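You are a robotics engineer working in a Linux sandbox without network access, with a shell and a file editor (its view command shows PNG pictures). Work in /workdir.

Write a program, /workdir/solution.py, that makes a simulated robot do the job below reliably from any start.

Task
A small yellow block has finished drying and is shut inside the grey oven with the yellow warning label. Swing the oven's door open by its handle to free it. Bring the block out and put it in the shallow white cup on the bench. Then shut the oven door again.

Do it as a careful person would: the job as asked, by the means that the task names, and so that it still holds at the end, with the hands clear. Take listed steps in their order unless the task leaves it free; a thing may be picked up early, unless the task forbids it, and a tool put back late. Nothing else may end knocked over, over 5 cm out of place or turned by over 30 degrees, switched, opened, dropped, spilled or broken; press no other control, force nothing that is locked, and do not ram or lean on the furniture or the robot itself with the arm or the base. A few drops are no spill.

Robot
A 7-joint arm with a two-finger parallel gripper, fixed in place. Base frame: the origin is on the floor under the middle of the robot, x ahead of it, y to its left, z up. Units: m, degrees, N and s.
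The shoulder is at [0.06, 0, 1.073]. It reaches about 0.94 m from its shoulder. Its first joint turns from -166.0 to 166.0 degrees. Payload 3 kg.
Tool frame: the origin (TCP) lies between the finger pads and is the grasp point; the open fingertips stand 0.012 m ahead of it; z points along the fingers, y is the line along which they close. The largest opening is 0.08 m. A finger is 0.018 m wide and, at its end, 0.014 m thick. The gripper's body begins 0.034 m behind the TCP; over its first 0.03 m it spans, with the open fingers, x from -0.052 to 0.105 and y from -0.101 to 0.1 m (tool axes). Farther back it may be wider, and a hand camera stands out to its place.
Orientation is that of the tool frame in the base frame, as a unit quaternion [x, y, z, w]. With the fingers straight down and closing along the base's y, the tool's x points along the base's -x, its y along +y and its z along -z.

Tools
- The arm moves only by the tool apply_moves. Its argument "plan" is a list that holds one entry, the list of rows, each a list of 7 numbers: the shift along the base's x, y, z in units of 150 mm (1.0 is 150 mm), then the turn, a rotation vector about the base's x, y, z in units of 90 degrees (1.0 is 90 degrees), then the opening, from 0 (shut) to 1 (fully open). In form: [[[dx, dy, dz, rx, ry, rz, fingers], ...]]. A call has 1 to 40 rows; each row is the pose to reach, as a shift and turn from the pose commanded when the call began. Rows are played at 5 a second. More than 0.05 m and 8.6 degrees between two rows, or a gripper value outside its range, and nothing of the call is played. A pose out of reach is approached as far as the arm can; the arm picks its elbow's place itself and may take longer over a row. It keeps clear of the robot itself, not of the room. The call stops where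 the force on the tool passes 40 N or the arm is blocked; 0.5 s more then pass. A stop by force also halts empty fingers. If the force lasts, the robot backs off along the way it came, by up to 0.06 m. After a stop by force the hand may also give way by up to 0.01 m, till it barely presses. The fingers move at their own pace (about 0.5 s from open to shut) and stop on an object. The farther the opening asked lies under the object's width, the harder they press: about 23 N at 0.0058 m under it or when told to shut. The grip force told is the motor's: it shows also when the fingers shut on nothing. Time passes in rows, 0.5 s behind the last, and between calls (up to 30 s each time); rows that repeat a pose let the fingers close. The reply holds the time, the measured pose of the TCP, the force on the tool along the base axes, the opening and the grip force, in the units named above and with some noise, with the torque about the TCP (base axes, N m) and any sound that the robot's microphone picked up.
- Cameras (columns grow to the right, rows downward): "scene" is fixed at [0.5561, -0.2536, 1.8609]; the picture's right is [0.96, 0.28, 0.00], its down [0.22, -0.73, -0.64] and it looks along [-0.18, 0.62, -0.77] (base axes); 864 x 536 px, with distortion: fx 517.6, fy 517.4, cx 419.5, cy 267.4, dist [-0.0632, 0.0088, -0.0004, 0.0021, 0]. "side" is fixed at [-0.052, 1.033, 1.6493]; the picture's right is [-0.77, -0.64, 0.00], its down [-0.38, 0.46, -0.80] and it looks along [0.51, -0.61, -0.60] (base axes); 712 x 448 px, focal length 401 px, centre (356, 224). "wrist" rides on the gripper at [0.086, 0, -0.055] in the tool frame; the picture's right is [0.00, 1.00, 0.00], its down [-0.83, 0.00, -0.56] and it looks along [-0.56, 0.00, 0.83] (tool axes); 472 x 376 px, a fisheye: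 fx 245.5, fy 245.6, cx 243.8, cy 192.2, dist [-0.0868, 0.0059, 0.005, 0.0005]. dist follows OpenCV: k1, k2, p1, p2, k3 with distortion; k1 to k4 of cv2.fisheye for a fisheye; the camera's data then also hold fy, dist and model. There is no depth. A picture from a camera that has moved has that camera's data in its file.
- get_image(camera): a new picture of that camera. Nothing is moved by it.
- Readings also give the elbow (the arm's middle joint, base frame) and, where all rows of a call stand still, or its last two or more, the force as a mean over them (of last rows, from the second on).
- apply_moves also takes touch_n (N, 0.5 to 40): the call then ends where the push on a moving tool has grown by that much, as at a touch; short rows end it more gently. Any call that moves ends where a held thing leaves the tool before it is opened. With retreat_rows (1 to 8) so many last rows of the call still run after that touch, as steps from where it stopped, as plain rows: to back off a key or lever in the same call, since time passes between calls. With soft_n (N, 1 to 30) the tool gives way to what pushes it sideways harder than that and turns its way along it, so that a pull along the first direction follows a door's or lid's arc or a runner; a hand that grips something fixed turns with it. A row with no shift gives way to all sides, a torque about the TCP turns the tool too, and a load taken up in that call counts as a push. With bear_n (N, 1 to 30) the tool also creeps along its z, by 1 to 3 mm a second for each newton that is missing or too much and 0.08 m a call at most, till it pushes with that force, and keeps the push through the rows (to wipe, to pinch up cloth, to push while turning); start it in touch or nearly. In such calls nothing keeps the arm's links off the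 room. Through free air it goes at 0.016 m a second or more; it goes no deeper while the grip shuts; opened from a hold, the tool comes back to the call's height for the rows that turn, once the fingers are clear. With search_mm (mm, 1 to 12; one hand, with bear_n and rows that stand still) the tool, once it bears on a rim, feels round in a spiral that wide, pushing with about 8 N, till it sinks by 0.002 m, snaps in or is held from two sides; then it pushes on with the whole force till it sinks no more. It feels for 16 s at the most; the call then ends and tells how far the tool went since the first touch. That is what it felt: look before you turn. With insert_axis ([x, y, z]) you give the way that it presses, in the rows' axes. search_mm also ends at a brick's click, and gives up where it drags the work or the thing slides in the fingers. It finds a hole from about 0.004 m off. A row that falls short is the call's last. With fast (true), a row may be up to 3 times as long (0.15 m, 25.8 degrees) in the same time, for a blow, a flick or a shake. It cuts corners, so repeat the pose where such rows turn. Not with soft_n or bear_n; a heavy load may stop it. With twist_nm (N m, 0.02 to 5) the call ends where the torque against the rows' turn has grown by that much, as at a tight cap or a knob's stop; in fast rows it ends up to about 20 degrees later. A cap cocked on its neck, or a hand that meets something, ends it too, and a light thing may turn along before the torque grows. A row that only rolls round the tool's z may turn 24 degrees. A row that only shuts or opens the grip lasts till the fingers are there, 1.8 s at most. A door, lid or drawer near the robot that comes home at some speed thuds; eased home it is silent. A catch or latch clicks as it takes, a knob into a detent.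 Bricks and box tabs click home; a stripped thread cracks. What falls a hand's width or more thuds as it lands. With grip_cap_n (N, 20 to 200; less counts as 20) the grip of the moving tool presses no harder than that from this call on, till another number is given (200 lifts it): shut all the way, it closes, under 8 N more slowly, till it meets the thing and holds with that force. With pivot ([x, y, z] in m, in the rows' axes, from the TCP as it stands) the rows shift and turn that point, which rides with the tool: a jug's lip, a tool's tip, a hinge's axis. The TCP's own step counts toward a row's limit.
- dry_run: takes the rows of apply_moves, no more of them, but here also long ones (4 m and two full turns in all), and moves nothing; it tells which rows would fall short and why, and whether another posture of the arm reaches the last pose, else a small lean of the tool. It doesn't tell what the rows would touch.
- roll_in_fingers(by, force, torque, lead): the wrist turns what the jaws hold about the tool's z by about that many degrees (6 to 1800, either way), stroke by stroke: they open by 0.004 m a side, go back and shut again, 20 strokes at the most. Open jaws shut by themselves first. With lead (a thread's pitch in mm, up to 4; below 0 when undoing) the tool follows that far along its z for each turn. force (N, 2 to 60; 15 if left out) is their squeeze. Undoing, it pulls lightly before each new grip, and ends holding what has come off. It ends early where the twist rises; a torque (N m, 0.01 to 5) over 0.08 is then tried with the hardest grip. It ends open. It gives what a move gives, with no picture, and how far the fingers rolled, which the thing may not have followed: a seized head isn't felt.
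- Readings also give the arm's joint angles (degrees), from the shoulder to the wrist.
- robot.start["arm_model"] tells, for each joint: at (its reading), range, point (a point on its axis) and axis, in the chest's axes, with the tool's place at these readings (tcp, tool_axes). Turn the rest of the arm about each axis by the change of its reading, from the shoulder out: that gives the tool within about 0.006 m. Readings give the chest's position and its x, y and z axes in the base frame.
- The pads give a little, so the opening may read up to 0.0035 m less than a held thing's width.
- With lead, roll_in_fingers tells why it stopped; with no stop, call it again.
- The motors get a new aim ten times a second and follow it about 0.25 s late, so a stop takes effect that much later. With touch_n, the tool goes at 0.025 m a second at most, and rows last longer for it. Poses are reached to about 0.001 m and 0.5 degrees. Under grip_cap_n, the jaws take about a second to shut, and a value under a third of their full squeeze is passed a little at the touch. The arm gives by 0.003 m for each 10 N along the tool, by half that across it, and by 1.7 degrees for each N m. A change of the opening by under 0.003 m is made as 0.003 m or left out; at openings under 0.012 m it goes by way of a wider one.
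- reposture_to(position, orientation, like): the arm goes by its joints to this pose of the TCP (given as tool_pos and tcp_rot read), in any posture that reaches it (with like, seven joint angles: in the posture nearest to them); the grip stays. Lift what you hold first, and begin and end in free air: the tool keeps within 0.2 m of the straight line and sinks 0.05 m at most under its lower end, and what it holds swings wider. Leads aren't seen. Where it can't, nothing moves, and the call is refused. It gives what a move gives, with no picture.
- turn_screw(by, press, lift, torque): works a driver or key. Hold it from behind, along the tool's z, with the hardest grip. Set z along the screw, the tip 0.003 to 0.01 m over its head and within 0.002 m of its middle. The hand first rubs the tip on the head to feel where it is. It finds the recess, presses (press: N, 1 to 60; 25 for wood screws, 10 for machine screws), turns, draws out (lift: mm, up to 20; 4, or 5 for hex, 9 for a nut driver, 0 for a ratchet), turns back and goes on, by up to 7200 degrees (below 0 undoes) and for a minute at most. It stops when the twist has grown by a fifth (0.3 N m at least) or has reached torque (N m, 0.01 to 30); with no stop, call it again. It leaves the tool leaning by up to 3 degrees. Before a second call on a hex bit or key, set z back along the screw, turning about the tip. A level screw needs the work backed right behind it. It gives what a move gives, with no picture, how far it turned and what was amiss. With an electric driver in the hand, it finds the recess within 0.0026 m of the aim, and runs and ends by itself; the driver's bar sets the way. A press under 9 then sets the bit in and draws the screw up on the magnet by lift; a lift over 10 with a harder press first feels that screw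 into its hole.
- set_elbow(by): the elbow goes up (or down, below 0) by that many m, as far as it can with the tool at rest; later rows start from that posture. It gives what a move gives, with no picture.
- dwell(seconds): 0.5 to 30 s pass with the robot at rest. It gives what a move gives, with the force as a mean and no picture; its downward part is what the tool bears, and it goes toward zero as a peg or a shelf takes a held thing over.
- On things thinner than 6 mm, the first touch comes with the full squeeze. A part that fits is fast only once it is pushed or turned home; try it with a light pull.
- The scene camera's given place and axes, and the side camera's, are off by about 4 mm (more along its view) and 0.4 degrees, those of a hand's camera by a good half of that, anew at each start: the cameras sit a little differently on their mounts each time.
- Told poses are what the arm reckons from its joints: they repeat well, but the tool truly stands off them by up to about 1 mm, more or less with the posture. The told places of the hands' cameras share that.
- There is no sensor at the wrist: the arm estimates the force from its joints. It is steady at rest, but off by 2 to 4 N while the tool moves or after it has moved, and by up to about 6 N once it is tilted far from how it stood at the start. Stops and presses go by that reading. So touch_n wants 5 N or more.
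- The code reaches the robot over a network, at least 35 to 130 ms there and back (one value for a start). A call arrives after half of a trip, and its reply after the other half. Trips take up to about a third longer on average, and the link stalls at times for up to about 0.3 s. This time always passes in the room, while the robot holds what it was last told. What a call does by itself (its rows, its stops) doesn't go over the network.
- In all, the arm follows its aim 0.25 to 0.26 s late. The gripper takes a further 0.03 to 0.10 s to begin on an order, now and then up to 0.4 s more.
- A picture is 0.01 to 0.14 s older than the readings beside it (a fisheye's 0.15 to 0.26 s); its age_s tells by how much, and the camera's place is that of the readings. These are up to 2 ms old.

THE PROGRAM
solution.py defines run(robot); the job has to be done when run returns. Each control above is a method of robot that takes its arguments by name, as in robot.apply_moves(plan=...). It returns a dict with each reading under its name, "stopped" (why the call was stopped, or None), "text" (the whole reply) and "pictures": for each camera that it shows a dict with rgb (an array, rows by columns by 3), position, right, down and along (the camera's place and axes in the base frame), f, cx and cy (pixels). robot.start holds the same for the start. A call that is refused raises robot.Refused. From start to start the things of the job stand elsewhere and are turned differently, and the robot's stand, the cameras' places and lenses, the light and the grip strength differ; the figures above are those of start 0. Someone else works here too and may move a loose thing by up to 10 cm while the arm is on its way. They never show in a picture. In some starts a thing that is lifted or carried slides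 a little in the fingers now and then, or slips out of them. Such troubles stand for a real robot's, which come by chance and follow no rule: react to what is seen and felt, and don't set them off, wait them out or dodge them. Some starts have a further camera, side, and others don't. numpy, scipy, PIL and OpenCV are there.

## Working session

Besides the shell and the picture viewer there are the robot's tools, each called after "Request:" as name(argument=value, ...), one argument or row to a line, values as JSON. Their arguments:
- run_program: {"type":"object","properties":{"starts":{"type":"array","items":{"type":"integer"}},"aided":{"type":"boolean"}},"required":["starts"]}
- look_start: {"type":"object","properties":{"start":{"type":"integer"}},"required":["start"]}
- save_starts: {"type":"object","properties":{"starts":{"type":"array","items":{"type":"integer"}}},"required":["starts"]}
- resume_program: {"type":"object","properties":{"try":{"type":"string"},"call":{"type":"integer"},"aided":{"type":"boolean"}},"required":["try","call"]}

Start 0 reads:
time: 0.0
tool_pos: [0.1299, 0.4677, 1.3195]
tcp_rot: [0.0, 1.0, 0.0, 0.0]
ft_force: [0.0, 0.0, 0.0]
moment: [0.0, 0.0, 0.0]
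gripper_width: 0.08
grasp_force: 0.1
joint angles: [73.9, -12.4, 6.4, 95.6, 1.4, 96.7, 80.3]
elbow: [0.054, 0.0141, 1.399]
chest position: [-0.0, -0.0001, 1.0729]
chest axes: [[1.0, 0.0, 0.0], [0.0, 1.0, 0.0], [0.0, 0.0, 1.0]]
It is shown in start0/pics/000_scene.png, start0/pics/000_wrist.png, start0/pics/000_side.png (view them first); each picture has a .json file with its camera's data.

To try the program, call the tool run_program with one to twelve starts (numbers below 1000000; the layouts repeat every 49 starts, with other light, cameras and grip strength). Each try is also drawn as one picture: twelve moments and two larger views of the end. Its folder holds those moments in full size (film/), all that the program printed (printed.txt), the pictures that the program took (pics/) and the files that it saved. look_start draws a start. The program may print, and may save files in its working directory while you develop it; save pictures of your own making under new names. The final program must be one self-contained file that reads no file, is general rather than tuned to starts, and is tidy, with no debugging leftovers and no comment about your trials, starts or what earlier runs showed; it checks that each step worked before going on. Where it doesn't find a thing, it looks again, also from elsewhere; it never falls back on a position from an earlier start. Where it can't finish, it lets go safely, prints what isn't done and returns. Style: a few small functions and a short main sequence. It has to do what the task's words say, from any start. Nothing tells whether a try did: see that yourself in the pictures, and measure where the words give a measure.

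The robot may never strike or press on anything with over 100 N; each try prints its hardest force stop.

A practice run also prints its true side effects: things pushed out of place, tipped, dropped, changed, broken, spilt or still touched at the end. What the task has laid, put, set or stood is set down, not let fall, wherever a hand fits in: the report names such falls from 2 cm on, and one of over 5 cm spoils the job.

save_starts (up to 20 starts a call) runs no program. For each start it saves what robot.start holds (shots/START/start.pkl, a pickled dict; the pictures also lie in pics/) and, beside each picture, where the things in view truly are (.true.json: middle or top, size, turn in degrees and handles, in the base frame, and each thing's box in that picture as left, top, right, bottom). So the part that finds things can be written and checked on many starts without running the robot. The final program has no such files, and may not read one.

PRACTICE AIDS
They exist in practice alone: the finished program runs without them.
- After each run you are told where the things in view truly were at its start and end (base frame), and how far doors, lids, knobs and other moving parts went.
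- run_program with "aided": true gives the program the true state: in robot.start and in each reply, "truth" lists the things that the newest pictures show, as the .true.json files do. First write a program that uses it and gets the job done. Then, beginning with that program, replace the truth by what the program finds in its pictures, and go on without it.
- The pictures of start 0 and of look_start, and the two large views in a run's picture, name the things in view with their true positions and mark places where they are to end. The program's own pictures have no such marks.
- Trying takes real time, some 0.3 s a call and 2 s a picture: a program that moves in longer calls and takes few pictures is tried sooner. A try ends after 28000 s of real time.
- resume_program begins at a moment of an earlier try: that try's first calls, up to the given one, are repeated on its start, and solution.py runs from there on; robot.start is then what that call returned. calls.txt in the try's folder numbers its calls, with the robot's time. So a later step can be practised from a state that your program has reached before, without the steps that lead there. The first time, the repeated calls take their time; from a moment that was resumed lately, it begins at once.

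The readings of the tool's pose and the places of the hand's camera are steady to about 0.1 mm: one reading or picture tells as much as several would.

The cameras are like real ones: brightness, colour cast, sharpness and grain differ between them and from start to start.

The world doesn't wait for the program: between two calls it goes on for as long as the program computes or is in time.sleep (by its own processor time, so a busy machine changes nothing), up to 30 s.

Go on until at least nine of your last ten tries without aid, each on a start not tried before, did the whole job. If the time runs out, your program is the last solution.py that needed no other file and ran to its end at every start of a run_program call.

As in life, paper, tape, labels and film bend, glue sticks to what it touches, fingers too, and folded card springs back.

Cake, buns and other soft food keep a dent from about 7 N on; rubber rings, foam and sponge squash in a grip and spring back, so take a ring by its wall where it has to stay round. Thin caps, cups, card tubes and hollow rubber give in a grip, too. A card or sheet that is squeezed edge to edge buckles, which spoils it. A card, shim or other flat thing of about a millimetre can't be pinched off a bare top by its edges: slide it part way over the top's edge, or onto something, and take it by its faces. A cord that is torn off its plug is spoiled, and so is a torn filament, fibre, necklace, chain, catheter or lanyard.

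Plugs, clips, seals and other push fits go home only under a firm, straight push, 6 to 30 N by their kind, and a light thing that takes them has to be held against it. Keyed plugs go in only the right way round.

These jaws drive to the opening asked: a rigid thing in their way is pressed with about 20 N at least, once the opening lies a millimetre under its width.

```bash
cd /workdir; ls -laR . | head -50; for f in start0/pics/*.json; do echo $f; cat $f; echo; done; nproc; free -g; python3 -V; pip list 2>/dev/null
```

```text
.:
total 16
drwxr-xr-x  4 agent agent 4096 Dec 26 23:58 .
drwxr-xr-x 22 root  root  4096 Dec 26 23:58 ..
drwxr-xr-x  2 agent agent 4096 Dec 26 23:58 pics
drwxr-xr-x  3 agent agent 4096 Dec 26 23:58 start0

./pics:
total 8
drwxr-xr-x 2 agent agent 4096 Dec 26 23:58 .
drwxr-xr-x 4 agent agent 4096 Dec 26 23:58 ..

./start0:
total 12
drwxr-xr-x 3 agent agent 4096 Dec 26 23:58 .
drwxr-xr-x 4 agent agent 4096 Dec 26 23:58 ..
drwxr-xr-x 2 agent agent 4096 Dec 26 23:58 pics

./start0/pics:
total 1284
drwxr-xr-x 2 agent agent   4096 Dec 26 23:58 .
drwxr-xr-x 3 agent agent   4096 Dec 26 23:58 ..
-rw-r--r-- 1 agent agent    277 Jan  1  1970 000_scene.json
-rw-r--r-- 1 agent agent 591883 Jan  1  1970 000_scene.png
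-rw-r--r-- 1 agent agent    198 Jan  1  1970 000_side.json
-rw-r--r-- 1 agent agent 471665 Jan  1  1970 000_side.png
-rw-r--r-- 1 agent agent    270 Jan  1  1970 000_wrist.json
-rw-r--r-- 1 agent agent 224285 Jan  1  1970 000_wrist.png
start0/pics/000_scene.json
{"position": [0.5561, -0.2536, 1.8609], "right": [0.9589, 0.2837, 0.0], "down": [0.2174, -0.7348, -0.6425], "along": [-0.1823, 0.6161, -0.7663], "f": 517.6, "cx": 419.5, "cy": 267.4, "fy": 517.4, "dist": [-0.0632, 0.0088, -0.0004, 0.0021, 0], "model": "radial", "age_s": 0.073}
start0/pics/000_side.json
{"position": [-0.052, 1.033, 1.6493], "right": [-0.7679, -0.6405, 0.0], "down": [-0.3846, 0.4611, -0.7996], "along": [0.5122, -0.6141, -0.6005], "f": 401.2, "cx": 356.0, "cy": 224.0, "age_s": 0.054}
start0/pics/000_wrist.json
{"position": [0.0448, 0.4672, 1.3747], "right": [0.0018, 1.0, 0.0019], "down": [0.8277, -0.0026, 0.5612], "along": [0.5612, 0.0006, -0.8277], "f": 245.5, "cx": 243.8, "cy": 192.2, "fy": 245.6, "dist": [-0.0868, 0.0059, 0.005, 0.0005], "model": "fisheye", "age_s": 0.231}
2
               total        used        free      shared  buff/cache   available
Mem:               3           0           3           0           0           3
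Swap:              0           0           0
Python 3.13.15
```

View /workdir/start0/pics/000_scene.png

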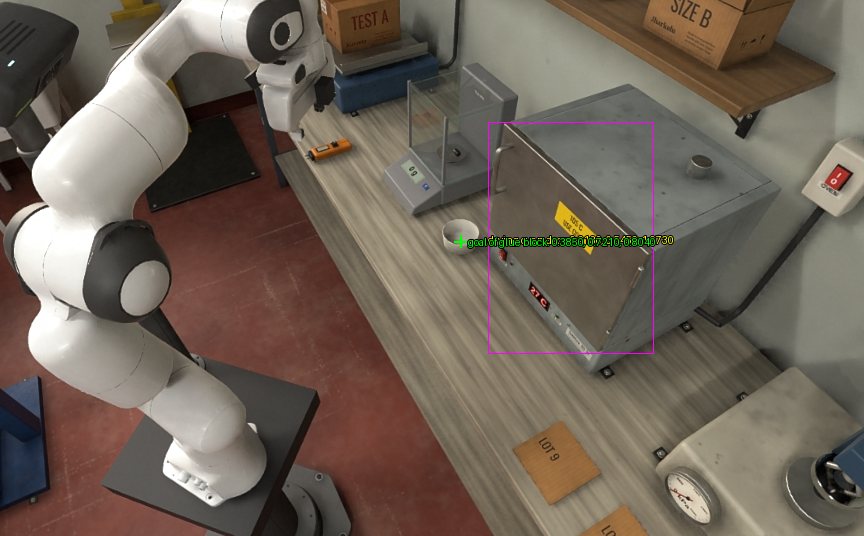

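View /workdir/start0/pics/000_wrist.png

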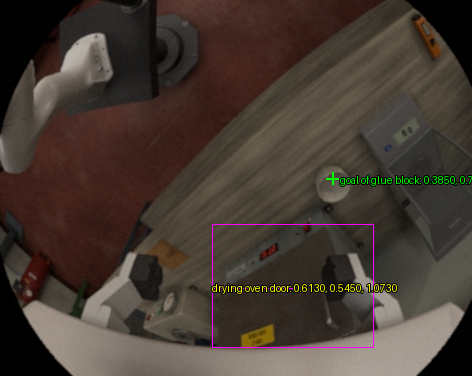

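View /workdir/start0/pics/000_side.png

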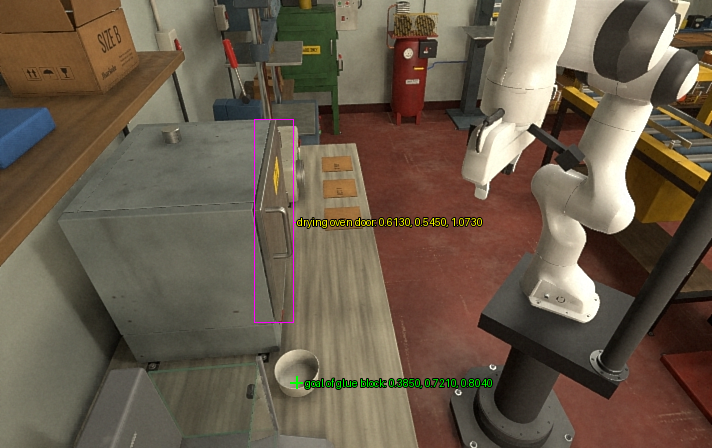

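Request:
save_starts(
  starts=[0,1,2,3,4,5,6,7,8,9,10,11,12,13,14,15,16,17,18,19],
)

```text
shots/0: start.pkl, pics/000_scene.true.json, pics/000_wrist.true.json, pics/000_side.true.json
shots/1: start.pkl, pics/000_scene.true.json, pics/000_wrist.true.json, pics/000_side.true.json
shots/2: start.pkl, pics/000_scene.true.json, pics/000_wrist.true.json, pics/000_side.true.json
shots/3: start.pkl, pics/000_scene.true.json, pics/000_wrist.true.json, pics/000_side.true.json
shots/4: start.pkl, pics/000_scene.true.json, pics/000_wrist.true.json, pics/000_side.true.json
shots/5: start.pkl, pics/000_scene.true.json, pics/000_wrist.true.json, pics/000_side.true.json
shots/6: start.pkl, pics/000_scene.true.json, pics/000_wrist.true.json, pics/000_side.true.json
shots/7: start.pkl, pics/000_scene.true.json, pics/000_wrist.true.json, pics/000_side.true.json
shots/8: start.pkl, pics/000_scene.true.json, pics/000_wrist.true.json, pics/000_side.true.json
shots/9: start.pkl, pics/000_scene.true.json, pics/000_wrist.true.json, pics/000_side.true.json
shots/10: start.pkl, pics/000_scene.true.json, pics/000_wrist.true.json, pics/000_side.true.json
shots/11: start.pkl, pics/000_scene.true.json, pics/000_wrist.true.json, pics/000_side.true.json
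shots/12: start.pkl, pics/000_scene.true.json, pics/000_wrist.true.json, pics/000_side.true.json
shots/13: start.pkl, pics/000_scene.true.json, pics/000_wrist.true.json, pics/000_side.true.json
shots/14: start.pkl, pics/000_scene.true.json, pics/000_wrist.true.json, pics/000_side.true.json
shots/15: start.pkl, pics/000_scene.true.json, pics/000_wrist.true.json, pics/000_side.true.json
shots/16: start.pkl, pics/000_scene.true.json, pics/000_wrist.true.json, pics/000_side.true.json
shots/17: start.pkl, pics/000_scene.true.json, pics/000_wrist.true.json, pics/000_side.true.json
shots/18: start.pkl, pics/000_scene.true.json, pics/000_wrist.true.json, pics/000_side.true.json
shots/19: start.pkl, pics/000_scene.true.json, pics/000_wrist.true.json, pics/000_side.true.json
```

```bash
cd /workdir; ls -R shots/0; for f in shots/0/pics/*.true.json; do echo $f; cat $f; echo; done; python3 -c "
import pickle
d=pickle.load(open('shots/0/start.pkl','rb'))
for k,v in d.items():
    if k=='pictures':
        for c,p in v.items(): print(c,{a:(b if a!='rgb' else b.shape) for a,b in p.items()})
    else: print(k,':',v)
"; python3 -c "import cv2,scipy,numpy;print(cv2.__version__,scipy.__version__,numpy.__version__)"; python3 -c "import matplotlib"; python3 -c "import sklearn"; python3 -c "import torch"
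```

```text
shots/0:
pics
start.pkl

shots/0/pics:
000_scene.json
000_scene.png
000_scene.true.json
000_side.json
000_side.png
000_side.true.json
000_wrist.json
000_wrist.png
000_wrist.true.json
shots/0/pics/000_scene.true.json
{"time_s": 0.0, "things": [{"name": "drying oven door", "centre": [0.613, 0.545, 1.073], "handles": [[0.464, 0.634, 1.14]], "moves": "turns", "axis": [0.0, 0.0, 1.0], "pivot": [0.758, 0.39, 0.915], "now": 0.0, "shut_open": [0.0, 110.0], "box": [488, 122, 653, 353]}, {"name": "glue cup", "top": [0.385, 0.721, 0.804], "size": [0.063, 0.063], "yaw": -179.0}]}
shots/0/pics/000_side.true.json
{"time_s": 0.0, "things": [{"name": "drying oven door", "centre": [0.613, 0.545, 1.073], "handles": [[0.464, 0.634, 1.14]], "moves": "turns", "axis": [0.0, 0.0, 1.0], "pivot": [0.758, 0.39, 0.915], "now": 0.0, "shut_open": [0.0, 110.0], "box": [254, 119, 293, 322]}, {"name": "glue cup", "top": [0.385, 0.721, 0.804], "size": [0.063, 0.063], "yaw": -179.0}]}
shots/0/pics/000_wrist.true.json
{"time_s": 0.0, "things": [{"name": "drying oven door", "centre": [0.613, 0.545, 1.073], "handles": [[0.464, 0.634, 1.14]], "moves": "turns", "axis": [0.0, 0.0, 1.0], "pivot": [0.758, 0.39, 0.915], "now": 0.0, "shut_open": [0.0, 110.0], "box": [212, 224, 373, 347]}, {"name": "glue cup", "top": [0.385, 0.721, 0.804], "size": [0.063, 0.063], "yaw": -179.0}]}
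stopped : None
text : time: 0.0
tool_pos: [0.1299, 0.4677, 1.3195]
tcp_rot: [0.0, 1.0, 0.0, 0.0]
ft_force: [0.0, 0.0, 0.0]
moment: [0.0, 0.0, 0.0]
gripper_width: 0.08
grasp_force: 0.1
joint angles: [73.9, -12.4, 6.4, 95.6, 1.4, 96.7, 80.3]
elbow: [0.054, 0.0141, 1.399]
chest position: [-0.0, -0.0001, 1.0729]
chest axes: [[1.0, 0.0, 0.0], [0.0, 1.0, 0.0], [0.0, 0.0, 1.0]]
time : 0.0
tool_pos : [0.1299, 0.4677, 1.3195]
tcp_rot : [0.0, 1.0, 0.0, 0.0]
ft_force : [0.0, 0.0, 0.0]
moment : [0.0, 0.0, 0.0]
gripper_width : 0.08
grasp_force : 0.1
joint angles : [73.9, -12.4, 6.4, 95.6, 1.4, 96.7, 80.3]
elbow : [0.054, 0.0141, 1.399]
chest position : [-0.0, -0.0001, 1.0729]
chest axes : [[1.0, 0.0, 0.0], [0.0, 1.0, 0.0], [0.0, 0.0, 1.0]]
scene {'position': array([ 0.5561, -0.2536,  1.8609]), 'right': array([0.9589, 0.2837, 0.    ]), 'down': array([ 0.2174, -0.7348, -0.6425]), 'along': array([-0.1823,  0.6161, -0.7663]), 'f': 517.6, 'cx': 419.5, 'cy': 267.4, 'fy': 517.4, 'dist': array([-0.0632,  0.0088, -0.0004,  0.0021,  0.    ]), 'model': 'radial', 'age_s': 0.073, 'rgb': (536, 864, 3)}
wrist {'position': array([0.0448, 0.4672, 1.3747]), 'right': array([0.0018, 1.    , 0.0019]), 'down': array([ 0.8277, -0.0026,  0.5612]), 'along': array([ 5.612e-01,  6.000e-04, -8.277e-01]), 'f': 245.5, 'cx': 243.8, 'cy': 192.2, 'fy': 245.6, 'dist': array([-0.0868,  0.0059,  0.005 ,  0.0005]), 'model': 'fisheye', 'age_s': 0.231, 'rgb': (376, 472, 3)}
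side {'position': array([-0.052 ,  1.033 ,  1.6493]), 'right': array([-0.7679, -0.6405,  0.    ]), 'down': array([-0.3846,  0.4611, -0.7996]), 'along': array([ 0.5122, -0.6141, -0.6005]), 'f': 401.2, 'cx': 356.0, 'cy': 224.0, 'age_s': 0.054, 'rgb': (448, 712, 3)}
arm_model : {'at': [73.87, -12.45, 6.42, 95.58, 1.41, 96.74, 80.3], 'range': [[-164.0, 164.0], [-99.0, 99.0], [-164.0, 164.0], [6.0, 174.0], [-164.0, 164.0], [-33.0, 179.0], [-209.0, 119.0]], 'point': [[0.06, 0.0, 0.0], [0.06, 0.0, 0.0], [0.0411, -0.0654, 0.3086], [0.0545, 0.014, 0.3262], [0.1151, 0.3806, 0.4535], [0.1151, 0.3806, 0.4535], [0.1299, 0.4675, 0.3466]], 'axis': [[0.0, 0.0, 1.0], [-0.9606, 0.2779, 0.0], [-0.0599, -0.207, 0.9765], [-0.9849, 0.1713, -0.0241], [0.1673, 0.9788, 0.1182], [-0.9857, 0.1685, 0.0004], [-0.0003, 0.0008, -1.0]], 'slides': [False, False, False, False, False, False, False], 'tcp': [0.1299, 0.4676, 0.2466], 'tool_axes': [[-1.0, 0.0, 0.0003], [0.0, 1.0, 0.0008], [-0.0003, 0.0008, -1.0]]}
4.12.0 1.16.1 2.3.5Traceback (most recent call last):
  File "<string>", line 1, in <module>
    import matplotlib
ModuleNotFoundError: No module named 'matplotlib'
Traceback (most recent call last):
  File "<string>", line 1, in <module>
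    import sklearn
ModuleNotFoundError: No module named 'sklearn'
Traceback (most recent call last):
  File "<string>", line 1, in <module>
    import torch
ModuleNotFoundError: No module named 'torch'
```

Request:
save_starts(
  starts=[20,21,22,23,24,25,26,27,28,29,30,31,32,33,34,35,36,37,38,39],
)

```text
shots/20: start.pkl, pics/000_scene.true.json, pics/000_wrist.true.json, pics/000_side.true.json
shots/21: start.pkl, pics/000_scene.true.json, pics/000_wrist.true.json, pics/000_side.true.json
shots/22: start.pkl, pics/000_scene.true.json, pics/000_wrist.true.json, pics/000_side.true.json
shots/23: start.pkl, pics/000_scene.true.json, pics/000_wrist.true.json, pics/000_side.true.json
shots/24: start.pkl, pics/000_scene.true.json, pics/000_wrist.true.json, pics/000_side.true.json
shots/25: start.pkl, pics/000_scene.true.json, pics/000_wrist.true.json, pics/000_side.true.json
shots/26: start.pkl, pics/000_scene.true.json, pics/000_wrist.true.json, pics/000_side.true.json
shots/27: start.pkl, pics/000_scene.true.json, pics/000_wrist.true.json, pics/000_side.true.json
shots/28: start.pkl, pics/000_scene.true.json, pics/000_wrist.true.json, pics/000_side.true.json
shots/29: start.pkl, pics/000_scene.true.json, pics/000_wrist.true.json, pics/000_side.true.json
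shots/30: start.pkl, pics/000_scene.true.json, pics/000_wrist.true.json, pics/000_side.true.json
shots/31: start.pkl, pics/000_scene.true.json, pics/000_wrist.true.json, pics/000_side.true.json
shots/32: start.pkl, pics/000_scene.true.json, pics/000_wrist.true.json, pics/000_side.true.json
shots/33: start.pkl, pics/000_scene.true.json, pics/000_wrist.true.json, pics/000_side.true.json
shots/34: start.pkl, pics/000_scene.true.json, pics/000_wrist.true.json, pics/000_side.true.json
shots/35: start.pkl, pics/000_scene.true.json, pics/000_wrist.true.json, pics/000_side.true.json
shots/36: start.pkl, pics/000_scene.true.json, pics/000_wrist.true.json, pics/000_side.true.json
shots/37: start.pkl, pics/000_scene.true.json, pics/000_wrist.true.json, pics/000_side.true.json
shots/38: start.pkl, pics/000_scene.true.json, pics/000_wrist.true.json, pics/000_side.true.json
shots/39: start.pkl, pics/000_scene.true.json, pics/000_wrist.true.json, pics/000_side.true.json
```

Request:
save_starts(
  starts=[40,41,42,43,44,45,46,47,48,49,50,51,52,53,54,55,56,57,58,59],
)

```text
shots/40: start.pkl, pics/000_scene.true.json, pics/000_wrist.true.json, pics/000_side.true.json
shots/41: start.pkl, pics/000_scene.true.json, pics/000_wrist.true.json, pics/000_side.true.json
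shots/42: start.pkl, pics/000_scene.true.json, pics/000_wrist.true.json, pics/000_side.true.json
shots/43: start.pkl, pics/000_scene.true.json, pics/000_wrist.true.json, pics/000_side.true.json
shots/44: start.pkl, pics/000_scene.true.json, pics/000_wrist.true.json, pics/000_side.true.json
shots/45: start.pkl, pics/000_scene.true.json, pics/000_wrist.true.json, pics/000_side.true.json
shots/46: start.pkl, pics/000_scene.true.json, pics/000_wrist.true.json, pics/000_side.true.json
shots/47: start.pkl, pics/000_scene.true.json, pics/000_wrist.true.json, pics/000_side.true.json
shots/48: start.pkl, pics/000_scene.true.json, pics/000_wrist.true.json, pics/000_side.true.json
shots/49: start.pkl, pics/000_scene.true.json, pics/000_wrist.true.json, pics/000_side.true.json
shots/50: start.pkl, pics/000_scene.true.json, pics/000_wrist.true.json, pics/000_side.true.json
shots/51: start.pkl, pics/000_scene.true.json, pics/000_wrist.true.json, pics/000_side.true.json
shots/52: start.pkl, pics/000_scene.true.json, pics/000_wrist.true.json, pics/000_side.true.json
shots/53: start.pkl, pics/000_scene.true.json, pics/000_wrist.true.json, pics/000_side.true.json
shots/54: start.pkl, pics/000_scene.true.json, pics/000_wrist.true.json, pics/000_side.true.json
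shots/55: start.pkl, pics/000_scene.true.json, pics/000_wrist.true.json, pics/000_side.true.json
shots/56: start.pkl, pics/000_scene.true.json, pics/000_wrist.true.json, pics/000_side.true.json
shots/57: start.pkl, pics/000_scene.true.json, pics/000_wrist.true.json, pics/000_side.true.json
shots/58: start.pkl, pics/000_scene.true.json, pics/000_wrist.true.json, pics/000_side.true.json
shots/59: start.pkl, pics/000_scene.true.json, pics/000_wrist.true.json, pics/000_side.true.json
```

```bash
cd /workdir; mkdir -p dev; cat > dev/tab.py <<'E'
import pickle,json,numpy as np,glob
for s in range(60):
    d=pickle.load(open(f'shots/{s}/start.pkl','rb'))
    th={}
    for f in glob.glob(f'shots/{s}/pics/*.true.json'):
        for t in json.load(open(f))['things']: th[t['name']]=t
    D=th.get('drying oven door');C=th.get('glue cup')
    c=np.array(D['centre']);p=np.array(D['pivot']);h=np.array(D['handles'][0])
    u=(c-p)[:2];w=np.linalg.norm(u);u/=w
    n=np.array([-u[1],u[0]])
    if n@(-c[:2])<0:n=-n;side='L'
    else: side='R'
    cu=np.array(C['top']) if C else np.zeros(3)
    print(s,side,'piv',p,'c',c,'w %.3f'%w,'nyaw %.0f'%np.degrees(np.arctan2(-n[1],-n[0])),'h %.3f %.3f %.3f'%((h-p)[:2]@u,(h-p)[:2]@n,h[2]-p[2]),'cup %.3f %.3f %.3f'%((cu-p)[:2]@u,(cu-p)[:2]@n,cu[2]),C and C['size'][0],D['shut_open'],D['axis'][2],'sh %.3f'%d['chest position'][2],d['tool_pos'],list(d['pictures']),[k for k in th if k not in('drying oven door','glue cup')])
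E
python3 dev/tab.py
cat > dev/mont.py <<'E'
import pickle,sys,cv2,numpy as np
cam=sys.argv[1];a,b=int(sys.argv[2]),int(sys.argv[3])
ims=[]
for s in range(a,b):
    d=pickle.load(open(f'shots/{s}/start.pkl','rb'))
    im=cv2.resize(d['pictures'][cam]['rgb'],(640,400),interpolation=cv2.INTER_AREA)[:,:,::-1].copy()
    cv2.putText(im,str(s),(5,25),0,0.9,(0,255,0),2);ims.append(im)
while len(ims)%3: ims.append(ims[0]*0)
cv2.imwrite(sys.argv[4],np.vstack([np.hstack(ims[i:i+3]) for i in range(0,len(ims),3)]))
E
python3 dev/mont.py scene 0 12 dev/m0.png; python3 dev/mont.py scene 12 24 dev/m1.png;python3 dev/mont.py scene 24 36 dev/m2.png;python3 dev/mont.py scene 36 48 dev/m3.png
```

```text
0 R piv [0.758 0.39  0.915] c [0.613 0.545 1.073] w 0.212 nyaw 43 h 0.379 0.048 0.225 cup 0.497 0.046 0.804 0.063 [0.0, 110.0] 1.0 sh 1.073 [0.1299, 0.4677, 1.3195] ['scene', 'wrist', 'side'] []
1 R piv [ 0.862 -0.06   0.915] c [0.869 0.152 1.073] w 0.212 nyaw -2 h 0.379 0.049 0.225 cup 0.508 0.077 0.804 0.063 [0.0, 110.0] 1.0 sh 1.073 [0.4218, 0.2774, 1.3319] ['scene', 'wrist', 'side'] []
2 R piv [ 0.762 -0.01   0.915] c [0.769 0.202 1.073] w 0.212 nyaw -2 h 0.379 0.049 0.225 cup 0.459 0.102 0.804 0.063 [0.0, 110.0] 1.0 sh 1.073 [0.2417, 0.4368, 1.3324] ['scene', 'wrist', 'side'] []
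3 R piv [ 0.762 -0.06   0.915] c [0.769 0.152 1.073] w 0.212 nyaw -2 h 0.379 0.049 0.225 cup 0.536 0.101 0.804 0.063 [0.0, 110.0] 1.0 sh 1.073 [0.2669, 0.448, 1.3146] ['scene', 'wrist', 'side'] []
4 R piv [ 0.812 -0.06   0.915] c [0.819 0.152 1.073] w 0.212 nyaw -2 h 0.379 0.049 0.225 cup 0.389 0.203 0.804 0.063 [0.0, 110.0] 1.0 sh 1.073 [0.4094, 0.2319, 1.3476] ['scene', 'wrist', 'side'] []
5 R piv [ 0.862 -0.01   0.915] c [0.869 0.202 1.073] w 0.212 nyaw -2 h 0.379 0.049 0.225 cup 0.499 0.231 0.804 0.063 [0.0, 110.0] 1.0 sh 1.073 [0.4326, -0.1457, 1.2745] ['scene', 'wrist', 'side'] []
6 R piv [0.475 0.532 0.915] c [0.33  0.687 1.073] w 0.212 nyaw 43 h 0.378 0.049 0.225 cup 0.487 0.200 0.804 0.063 [0.0, 110.0] 1.0 sh 1.073 [-0.1706, 0.3643, 1.2496] ['scene', 'wrist', 'side'] []
7 R piv [0.829 0.249 0.915] c [0.683 0.404 1.073] w 0.213 nyaw 43 h 0.379 0.048 0.225 cup 0.440 0.216 0.804 0.063 [0.0, 110.0] 1.0 sh 1.073 [0.5336, 0.1501, 1.3106] ['scene', 'wrist', 'side'] []
8 R piv [ 0.612 -0.26   0.915] c [ 0.619 -0.048  1.073] w 0.212 nyaw -2 h 0.379 0.049 0.225 cup 0.489 0.068 0.804 0.063 [0.0, 110.0] 1.0 sh 1.073 [0.4014, -0.0756, 1.2985] ['scene', 'wrist', 'side'] []
9 R piv [0.758 0.107 0.915] c [0.613 0.262 1.073] w 0.212 nyaw 43 h 0.379 0.048 0.225 cup 0.595 0.087 0.804 0.063 [0.0, 110.0] 1.0 sh 1.073 [0.4683, 0.1214, 1.3765] ['scene', 'wrist', 'side'] []
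10 R piv [ 0.662 -0.31   0.915] c [ 0.669 -0.098  1.073] w 0.212 nyaw -2 h 0.379 0.049 0.225 cup 0.407 0.222 0.804 0.063 [0.0, 110.0] 1.0 sh 1.073 [0.4677, 0.1575, 1.3719] ['scene', 'wrist', 'side'] []
11 R piv [ 0.862 -0.01   0.915] c [0.869 0.202 1.073] w 0.212 nyaw -2 h 0.379 0.049 0.225 cup 0.431 0.136 0.804 0.063 [0.0, 110.0] 1.0 sh 1.073 [0.2113, 0.4363, 1.3553] ['scene', 'wrist', 'side'] []
12 R piv [ 0.812 -0.06   0.915] c [0.819 0.152 1.073] w 0.212 nyaw -2 h 0.379 0.049 0.225 cup 0.568 0.201 0.804 0.063 [0.0, 110.0] 1.0 sh 1.073 [0.4609, -0.1139, 1.3659] ['scene', 'wrist', 'side'] []
13 R piv [ 0.812 -0.11   0.915] c [0.819 0.102 1.073] w 0.212 nyaw -2 h 0.379 0.049 0.225 cup 0.547 0.225 0.804 0.063 [0.0, 110.0] 1.0 sh 1.073 [0.4448, -0.1627, 1.3695] ['scene', 'wrist', 'side'] []
14 R piv [0.758 0.107 0.915] c [0.613 0.262 1.073] w 0.212 nyaw 43 h 0.379 0.048 0.225 cup 0.839 0.235 0.804 0.063 [0.0, 110.0] 1.0 sh 1.073 [0.4729, 0.185, 1.3112] ['scene', 'wrist', 'side'] []
15 R piv [ 0.762 -0.06   0.915] c [0.769 0.152 1.073] w 0.212 nyaw -2 h 0.379 0.049 0.225 cup 0.499 0.212 0.804 0.063 [0.0, 110.0] 1.0 sh 1.073 [0.4484, -0.0565, 1.3545] ['scene', 'wrist', 'side'] []
16 R piv [0.581 0.567 0.915] c [0.436 0.722 1.073] w 0.212 nyaw 43 h 0.378 0.049 0.225 cup 0.409 0.118 0.804 0.063 [0.0, 110.0] 1.0 sh 1.073 [0.1398, 0.4643, 1.2979] ['scene', 'wrist', 'side'] []
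17 R piv [ 0.762 -0.11   0.915] c [0.769 0.102 1.073] w 0.212 nyaw -2 h 0.379 0.049 0.225 cup 0.385 0.119 0.804 0.063 [0.0, 110.0] 1.0 sh 1.073 [0.255, 0.2828, 1.2991] ['scene', 'wrist', 'side'] []
18 R piv [ 0.762 -0.11   0.915] c [0.769 0.102 1.073] w 0.212 nyaw -2 h 0.379 0.049 0.225 cup 0.770 0.197 0.804 0.063 [0.0, 110.0] 1.0 sh 1.073 [0.2707, 0.383, 1.3569] ['scene', 'wrist', 'side'] []
19 R piv [ 0.862 -0.06   0.915] c [0.869 0.152 1.073] w 0.212 nyaw -2 h 0.379 0.049 0.225 cup 0.464 0.143 0.804 0.063 [0.0, 110.0] 1.0 sh 1.073 [0.3948, 0.0918, 1.3143] ['scene', 'wrist', 'side'] []
20 R piv [0.46  0.712 0.915] c [0.248 0.718 1.073] w 0.212 nyaw 88 h 0.379 0.047 0.225 cup 0.408 0.120 0.804 0.063 [0.0, 110.0] 1.0 sh 1.073 [-0.0061, 0.4854, 1.3585] ['scene', 'wrist', 'side'] []
21 R piv [0.758 0.107 0.915] c [0.613 0.262 1.073] w 0.212 nyaw 43 h 0.379 0.048 0.225 cup 0.590 0.187 0.804 0.063 [0.0, 110.0] 1.0 sh 1.073 [0.3853, 0.0325, 1.3476] ['scene', 'wrist', 'side'] []
22 R piv [ 0.812 -0.06   0.915] c [0.819 0.152 1.073] w 0.212 nyaw -2 h 0.379 0.049 0.225 cup 0.600 0.212 0.804 0.063 [0.0, 110.0] 1.0 sh 1.073 [0.3084, 0.2609, 1.3069] ['scene', 'wrist', 'side'] []
23 R piv [ 0.762 -0.01   0.915] c [0.769 0.202 1.073] w 0.212 nyaw -2 h 0.379 0.049 0.225 cup 0.665 0.251 0.804 0.063 [0.0, 110.0] 1.0 sh 1.073 [0.5128, 0.1215, 1.3651] ['scene', 'wrist', 'side'] []
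24 R piv [ 0.812 -0.06   0.915] c [0.819 0.152 1.073] w 0.212 nyaw -2 h 0.379 0.049 0.225 cup 0.467 0.152 0.804 0.063 [0.0, 110.0] 1.0 sh 1.073 [0.4135, 0.0287, 1.3287] ['scene', 'wrist', 'side'] []
25 R piv [ 0.862 -0.11   0.915] c [0.869 0.102 1.073] w 0.212 nyaw -2 h 0.379 0.049 0.225 cup 0.394 0.080 0.804 0.063 [0.0, 110.0] 1.0 sh 1.073 [0.4307, 0.2237, 1.2984] ['scene', 'wrist', 'side'] []
26 R piv [ 0.812 -0.11   0.915] c [0.819 0.102 1.073] w 0.212 nyaw -2 h 0.379 0.049 0.225 cup 0.786 0.207 0.804 0.063 [0.0, 110.0] 1.0 sh 1.073 [0.3936, -0.089, 1.3075] ['scene', 'wrist', 'side'] []
27 R piv [ 0.762 -0.11   0.915] c [0.769 0.102 1.073] w 0.212 nyaw -2 h 0.379 0.049 0.225 cup 0.548 0.155 0.804 0.063 [0.0, 110.0] 1.0 sh 1.073 [0.4969, 0.211, 1.3196] ['scene', 'wrist', 'side'] []
28 R piv [0.652 0.567 0.915] c [0.506 0.722 1.073] w 0.213 nyaw 43 h 0.378 0.047 0.225 cup 0.446 0.176 0.804 0.063 [0.0, 110.0] 1.0 sh 1.073 [0.0896, 0.5418, 1.3201] ['scene', 'wrist', 'side'] []
29 R piv [ 0.496 -0.652  0.915] c [ 0.651 -0.506  1.073] w 0.213 nyaw -47 h 0.379 0.047 0.225 cup 0.538 0.055 0.804 0.063 [0.0, 110.0] 1.0 sh 1.073 [0.3822, -0.299, 1.346] ['scene', 'wrist', 'side'] []
30 R piv [0.46  0.612 0.915] c [0.248 0.619 1.073] w 0.212 nyaw 88 h 0.379 0.049 0.225 cup 0.440 0.627 0.000 None [0.0, 110.0] 1.0 sh 1.073 [0.4052, 0.266, 1.2798] ['scene', 'wrist', 'side'] []
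31 R piv [ 0.762 -0.06   0.915] c [0.769 0.152 1.073] w 0.212 nyaw -2 h 0.379 0.049 0.225 cup 0.333 0.105 0.804 0.063 [0.0, 110.0] 1.0 sh 1.073 [0.467, 0.3058, 1.3111] ['scene', 'wrist', 'side'] []
32 R piv [ 0.812 -0.06   0.915] c [0.819 0.152 1.073] w 0.212 nyaw -2 h 0.379 0.049 0.225 cup 0.512 0.114 0.804 0.063 [0.0, 110.0] 1.0 sh 1.073 [0.4465, 0.0909, 1.3551] ['scene', 'wrist', 'side'] []
33 R piv [ 0.762 -0.06   0.915] c [0.769 0.152 1.073] w 0.212 nyaw -2 h 0.379 0.049 0.225 cup 0.596 0.154 0.804 0.063 [0.0, 110.0] 1.0 sh 1.073 [0.437, 0.2079, 1.3067] ['scene', 'wrist', 'side'] []
34 R piv [0.56  0.512 0.915] c [0.348 0.519 1.073] w 0.212 nyaw 88 h 0.379 0.049 0.225 cup 0.546 -0.061 0.804 0.063 [0.0, 110.0] 1.0 sh 1.073 [0.2243, 0.3402, 1.2808] ['scene', 'wrist', 'side'] []
35 R piv [0.61  0.662 0.915] c [0.398 0.668 1.073] w 0.212 nyaw 88 h 0.379 0.047 0.225 cup 0.498 0.026 0.804 0.063 [0.0, 110.0] 1.0 sh 1.073 [0.1476, 0.3902, 1.2881] ['scene', 'wrist', 'side'] []
36 R piv [0.712 0.04  0.915] c [0.719 0.252 1.073] w 0.212 nyaw -2 h 0.379 0.049 0.225 cup 0.407 0.128 0.804 0.063 [0.0, 110.0] 1.0 sh 1.073 [0.3398, 0.353, 1.2832] ['scene', 'wrist', 'side'] []
37 R piv [ 0.862 -0.11   0.915] c [0.869 0.102 1.073] w 0.212 nyaw -2 h 0.379 0.049 0.225 cup 0.525 0.216 0.804 0.063 [0.0, 110.0] 1.0 sh 1.073 [0.4721, 0.0867, 1.3274] ['scene', 'wrist', 'side'] []
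38 R piv [ 0.762 -0.11   0.915] c [0.769 0.102 1.073] w 0.212 nyaw -2 h 0.379 0.049 0.225 cup 0.472 0.117 0.804 0.063 [0.0, 110.0] 1.0 sh 1.073 [0.4907, -0.0259, 1.2782] ['scene', 'wrist', 'side'] []
39 R piv [ 0.712 -0.36   0.915] c [ 0.718 -0.148  1.073] w 0.212 nyaw -2 h 0.379 0.047 0.225 cup 0.500 -0.131 0.804 0.063 [0.0, 110.0] 1.0 sh 1.073 [0.4019, -0.2534, 1.276] ['scene', 'wrist', 'side'] []
40 R piv [ 0.762 -0.41   0.915] c [ 0.769 -0.198  1.073] w 0.212 nyaw -2 h 0.379 0.049 0.225 cup 0.529 -0.031 0.804 0.063 [0.0, 110.0] 1.0 sh 1.073 [0.3119, -0.3511, 1.304] ['scene', 'wrist', 'side'] []
41 R piv [ 0.762 -0.06   0.915] c [0.769 0.152 1.073] w 0.212 nyaw -2 h 0.379 0.049 0.225 cup 0.387 0.246 0.804 0.063 [0.0, 110.0] 1.0 sh 1.073 [0.4988, 0.1235, 1.2769] ['scene', 'wrist', 'side'] []
42 R piv [0.687 0.107 0.915] c [0.542 0.262 1.073] w 0.212 nyaw 43 h 0.379 0.048 0.225 cup 0.503 0.159 0.804 0.063 [0.0, 110.0] 1.0 sh 1.073 [0.3922, 0.2557, 1.2901] ['scene', 'wrist', 'side'] ['drying oven power switch', 'small made-up carton']
43 R piv [ 0.762 -0.06   0.915] c [0.769 0.152 1.073] w 0.212 nyaw -2 h 0.379 0.049 0.225 cup 0.583 0.073 0.804 0.063 [0.0, 110.0] 1.0 sh 1.073 [0.3554, 0.163, 1.2816] ['scene', 'wrist', 'side'] []
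44 R piv [ 0.812 -0.11   0.915] c [0.819 0.102 1.073] w 0.212 nyaw -2 h 0.379 0.049 0.225 cup 0.473 0.232 0.804 0.063 [0.0, 110.0] 1.0 sh 1.073 [0.4113, 0.2499, 1.3664] ['scene', 'wrist', 'side'] []
45 R piv [ 0.812 -0.11   0.915] c [0.819 0.102 1.073] w 0.212 nyaw -2 h 0.379 0.049 0.225 cup 0.464 0.149 0.804 0.063 [0.0, 110.0] 1.0 sh 1.073 [0.5162, 0.1813, 1.3562] ['scene', 'wrist', 'side'] []
46 R piv [0.581 0.496 0.915] c [0.436 0.651 1.073] w 0.212 nyaw 43 h 0.379 0.048 0.225 cup 0.278 0.142 0.804 0.063 [0.0, 110.0] 1.0 sh 1.073 [0.4025, 0.3558, 1.2954] ['scene', 'wrist', 'side'] []
47 R piv [ 0.812 -0.11   0.915] c [0.819 0.102 1.073] w 0.212 nyaw -2 h 0.379 0.049 0.225 cup 0.601 0.236 0.804 0.063 [0.0, 110.0] 1.0 sh 1.073 [0.4012, 0.2444, 1.294] ['scene', 'wrist', 'side'] []
48 R piv [ 0.762 -0.06   0.915] c [0.769 0.152 1.073] w 0.212 nyaw -2 h 0.379 0.049 0.225 cup 0.621 0.202 0.804 0.063 [0.0, 110.0] 1.0 sh 1.073 [0.219, 0.4836, 1.3351] ['scene', 'wrist', 'side'] []
49 R piv [0.758 0.39  0.915] c [0.613 0.545 1.073] w 0.212 nyaw 43 h 0.379 0.048 0.225 cup 0.497 0.046 0.804 0.063 [0.0, 110.0] 1.0 sh 1.073 [0.3129, 0.2664, 1.2775] ['scene', 'wrist', 'side'] []
50 R piv [ 0.862 -0.06   0.915] c [0.869 0.152 1.073] w 0.212 nyaw -2 h 0.379 0.049 0.225 cup 0.508 0.077 0.804 0.063 [0.0, 110.0] 1.0 sh 1.073 [0.4426, -0.2345, 1.2717] ['scene', 'wrist', 'side'] []
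51 R piv [ 0.762 -0.01   0.915] c [0.769 0.202 1.073] w 0.212 nyaw -2 h 0.379 0.049 0.225 cup 0.459 0.102 0.804 0.063 [0.0, 110.0] 1.0 sh 1.073 [0.3763, 0.049, 1.2831] ['scene', 'wrist', 'side'] []
52 R piv [ 0.762 -0.06   0.915] c [0.769 0.152 1.073] w 0.212 nyaw -2 h 0.379 0.049 0.225 cup 0.536 0.101 0.804 0.063 [0.0, 110.0] 1.0 sh 1.073 [0.3847, 0.1631, 1.3429] ['scene', 'wrist', 'side'] []
53 R piv [ 0.812 -0.06   0.915] c [0.819 0.152 1.073] w 0.212 nyaw -2 h 0.379 0.049 0.225 cup 0.389 0.203 0.804 0.063 [0.0, 110.0] 1.0 sh 1.073 [0.4664, 0.1816, 1.3304] ['scene', 'wrist', 'side'] []
54 R piv [ 0.862 -0.01   0.915] c [0.869 0.202 1.073] w 0.212 nyaw -2 h 0.379 0.049 0.225 cup 0.499 0.231 0.804 0.063 [0.0, 110.0] 1.0 sh 1.073 [0.4737, -0.0209, 1.2984] ['scene', 'wrist', 'side'] []
55 R piv [0.475 0.532 0.915] c [0.33  0.686 1.073] w 0.212 nyaw 43 h 0.378 0.047 0.225 cup 0.488 0.199 0.804 0.063 [0.0, 110.0] 1.0 sh 1.073 [-0.1749, 0.4526, 1.2504] ['scene', 'wrist', 'side'] []
56 R piv [0.829 0.249 0.915] c [0.683 0.404 1.073] w 0.213 nyaw 43 h 0.378 0.047 0.225 cup 0.440 0.216 0.804 0.063 [0.0, 110.0] 1.0 sh 1.073 [0.1396, 0.4645, 1.349] ['scene', 'wrist', 'side'] []
57 R piv [ 0.612 -0.26   0.915] c [ 0.619 -0.048  1.073] w 0.212 nyaw -2 h 0.379 0.049 0.225 cup 0.489 0.068 0.804 0.063 [0.0, 110.0] 1.0 sh 1.073 [0.4773, 0.2139, 1.3384] ['scene', 'wrist', 'side'] ['sample balance side door']
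58 R piv [0.758 0.107 0.915] c [0.613 0.262 1.073] w 0.212 nyaw 43 h 0.379 0.048 0.225 cup 0.595 0.087 0.804 0.063 [0.0, 110.0] 1.0 sh 1.073 [0.4242, 0.3222, 1.2752] ['scene', 'wrist', 'side'] ['sample balance side door', 'drying oven power switch', 'small made-up carton front flap', 'foam sample']
59 R piv [ 0.662 -0.31   0.915] c [ 0.668 -0.098  1.073] w 0.212 nyaw -2 h 0.379 0.047 0.225 cup 0.408 0.220 0.804 0.063 [0.0, 110.0] 1.0 sh 1.073 [0.3874, -0.0566, 1.3462] ['scene', 'wrist', 'side'] []
```

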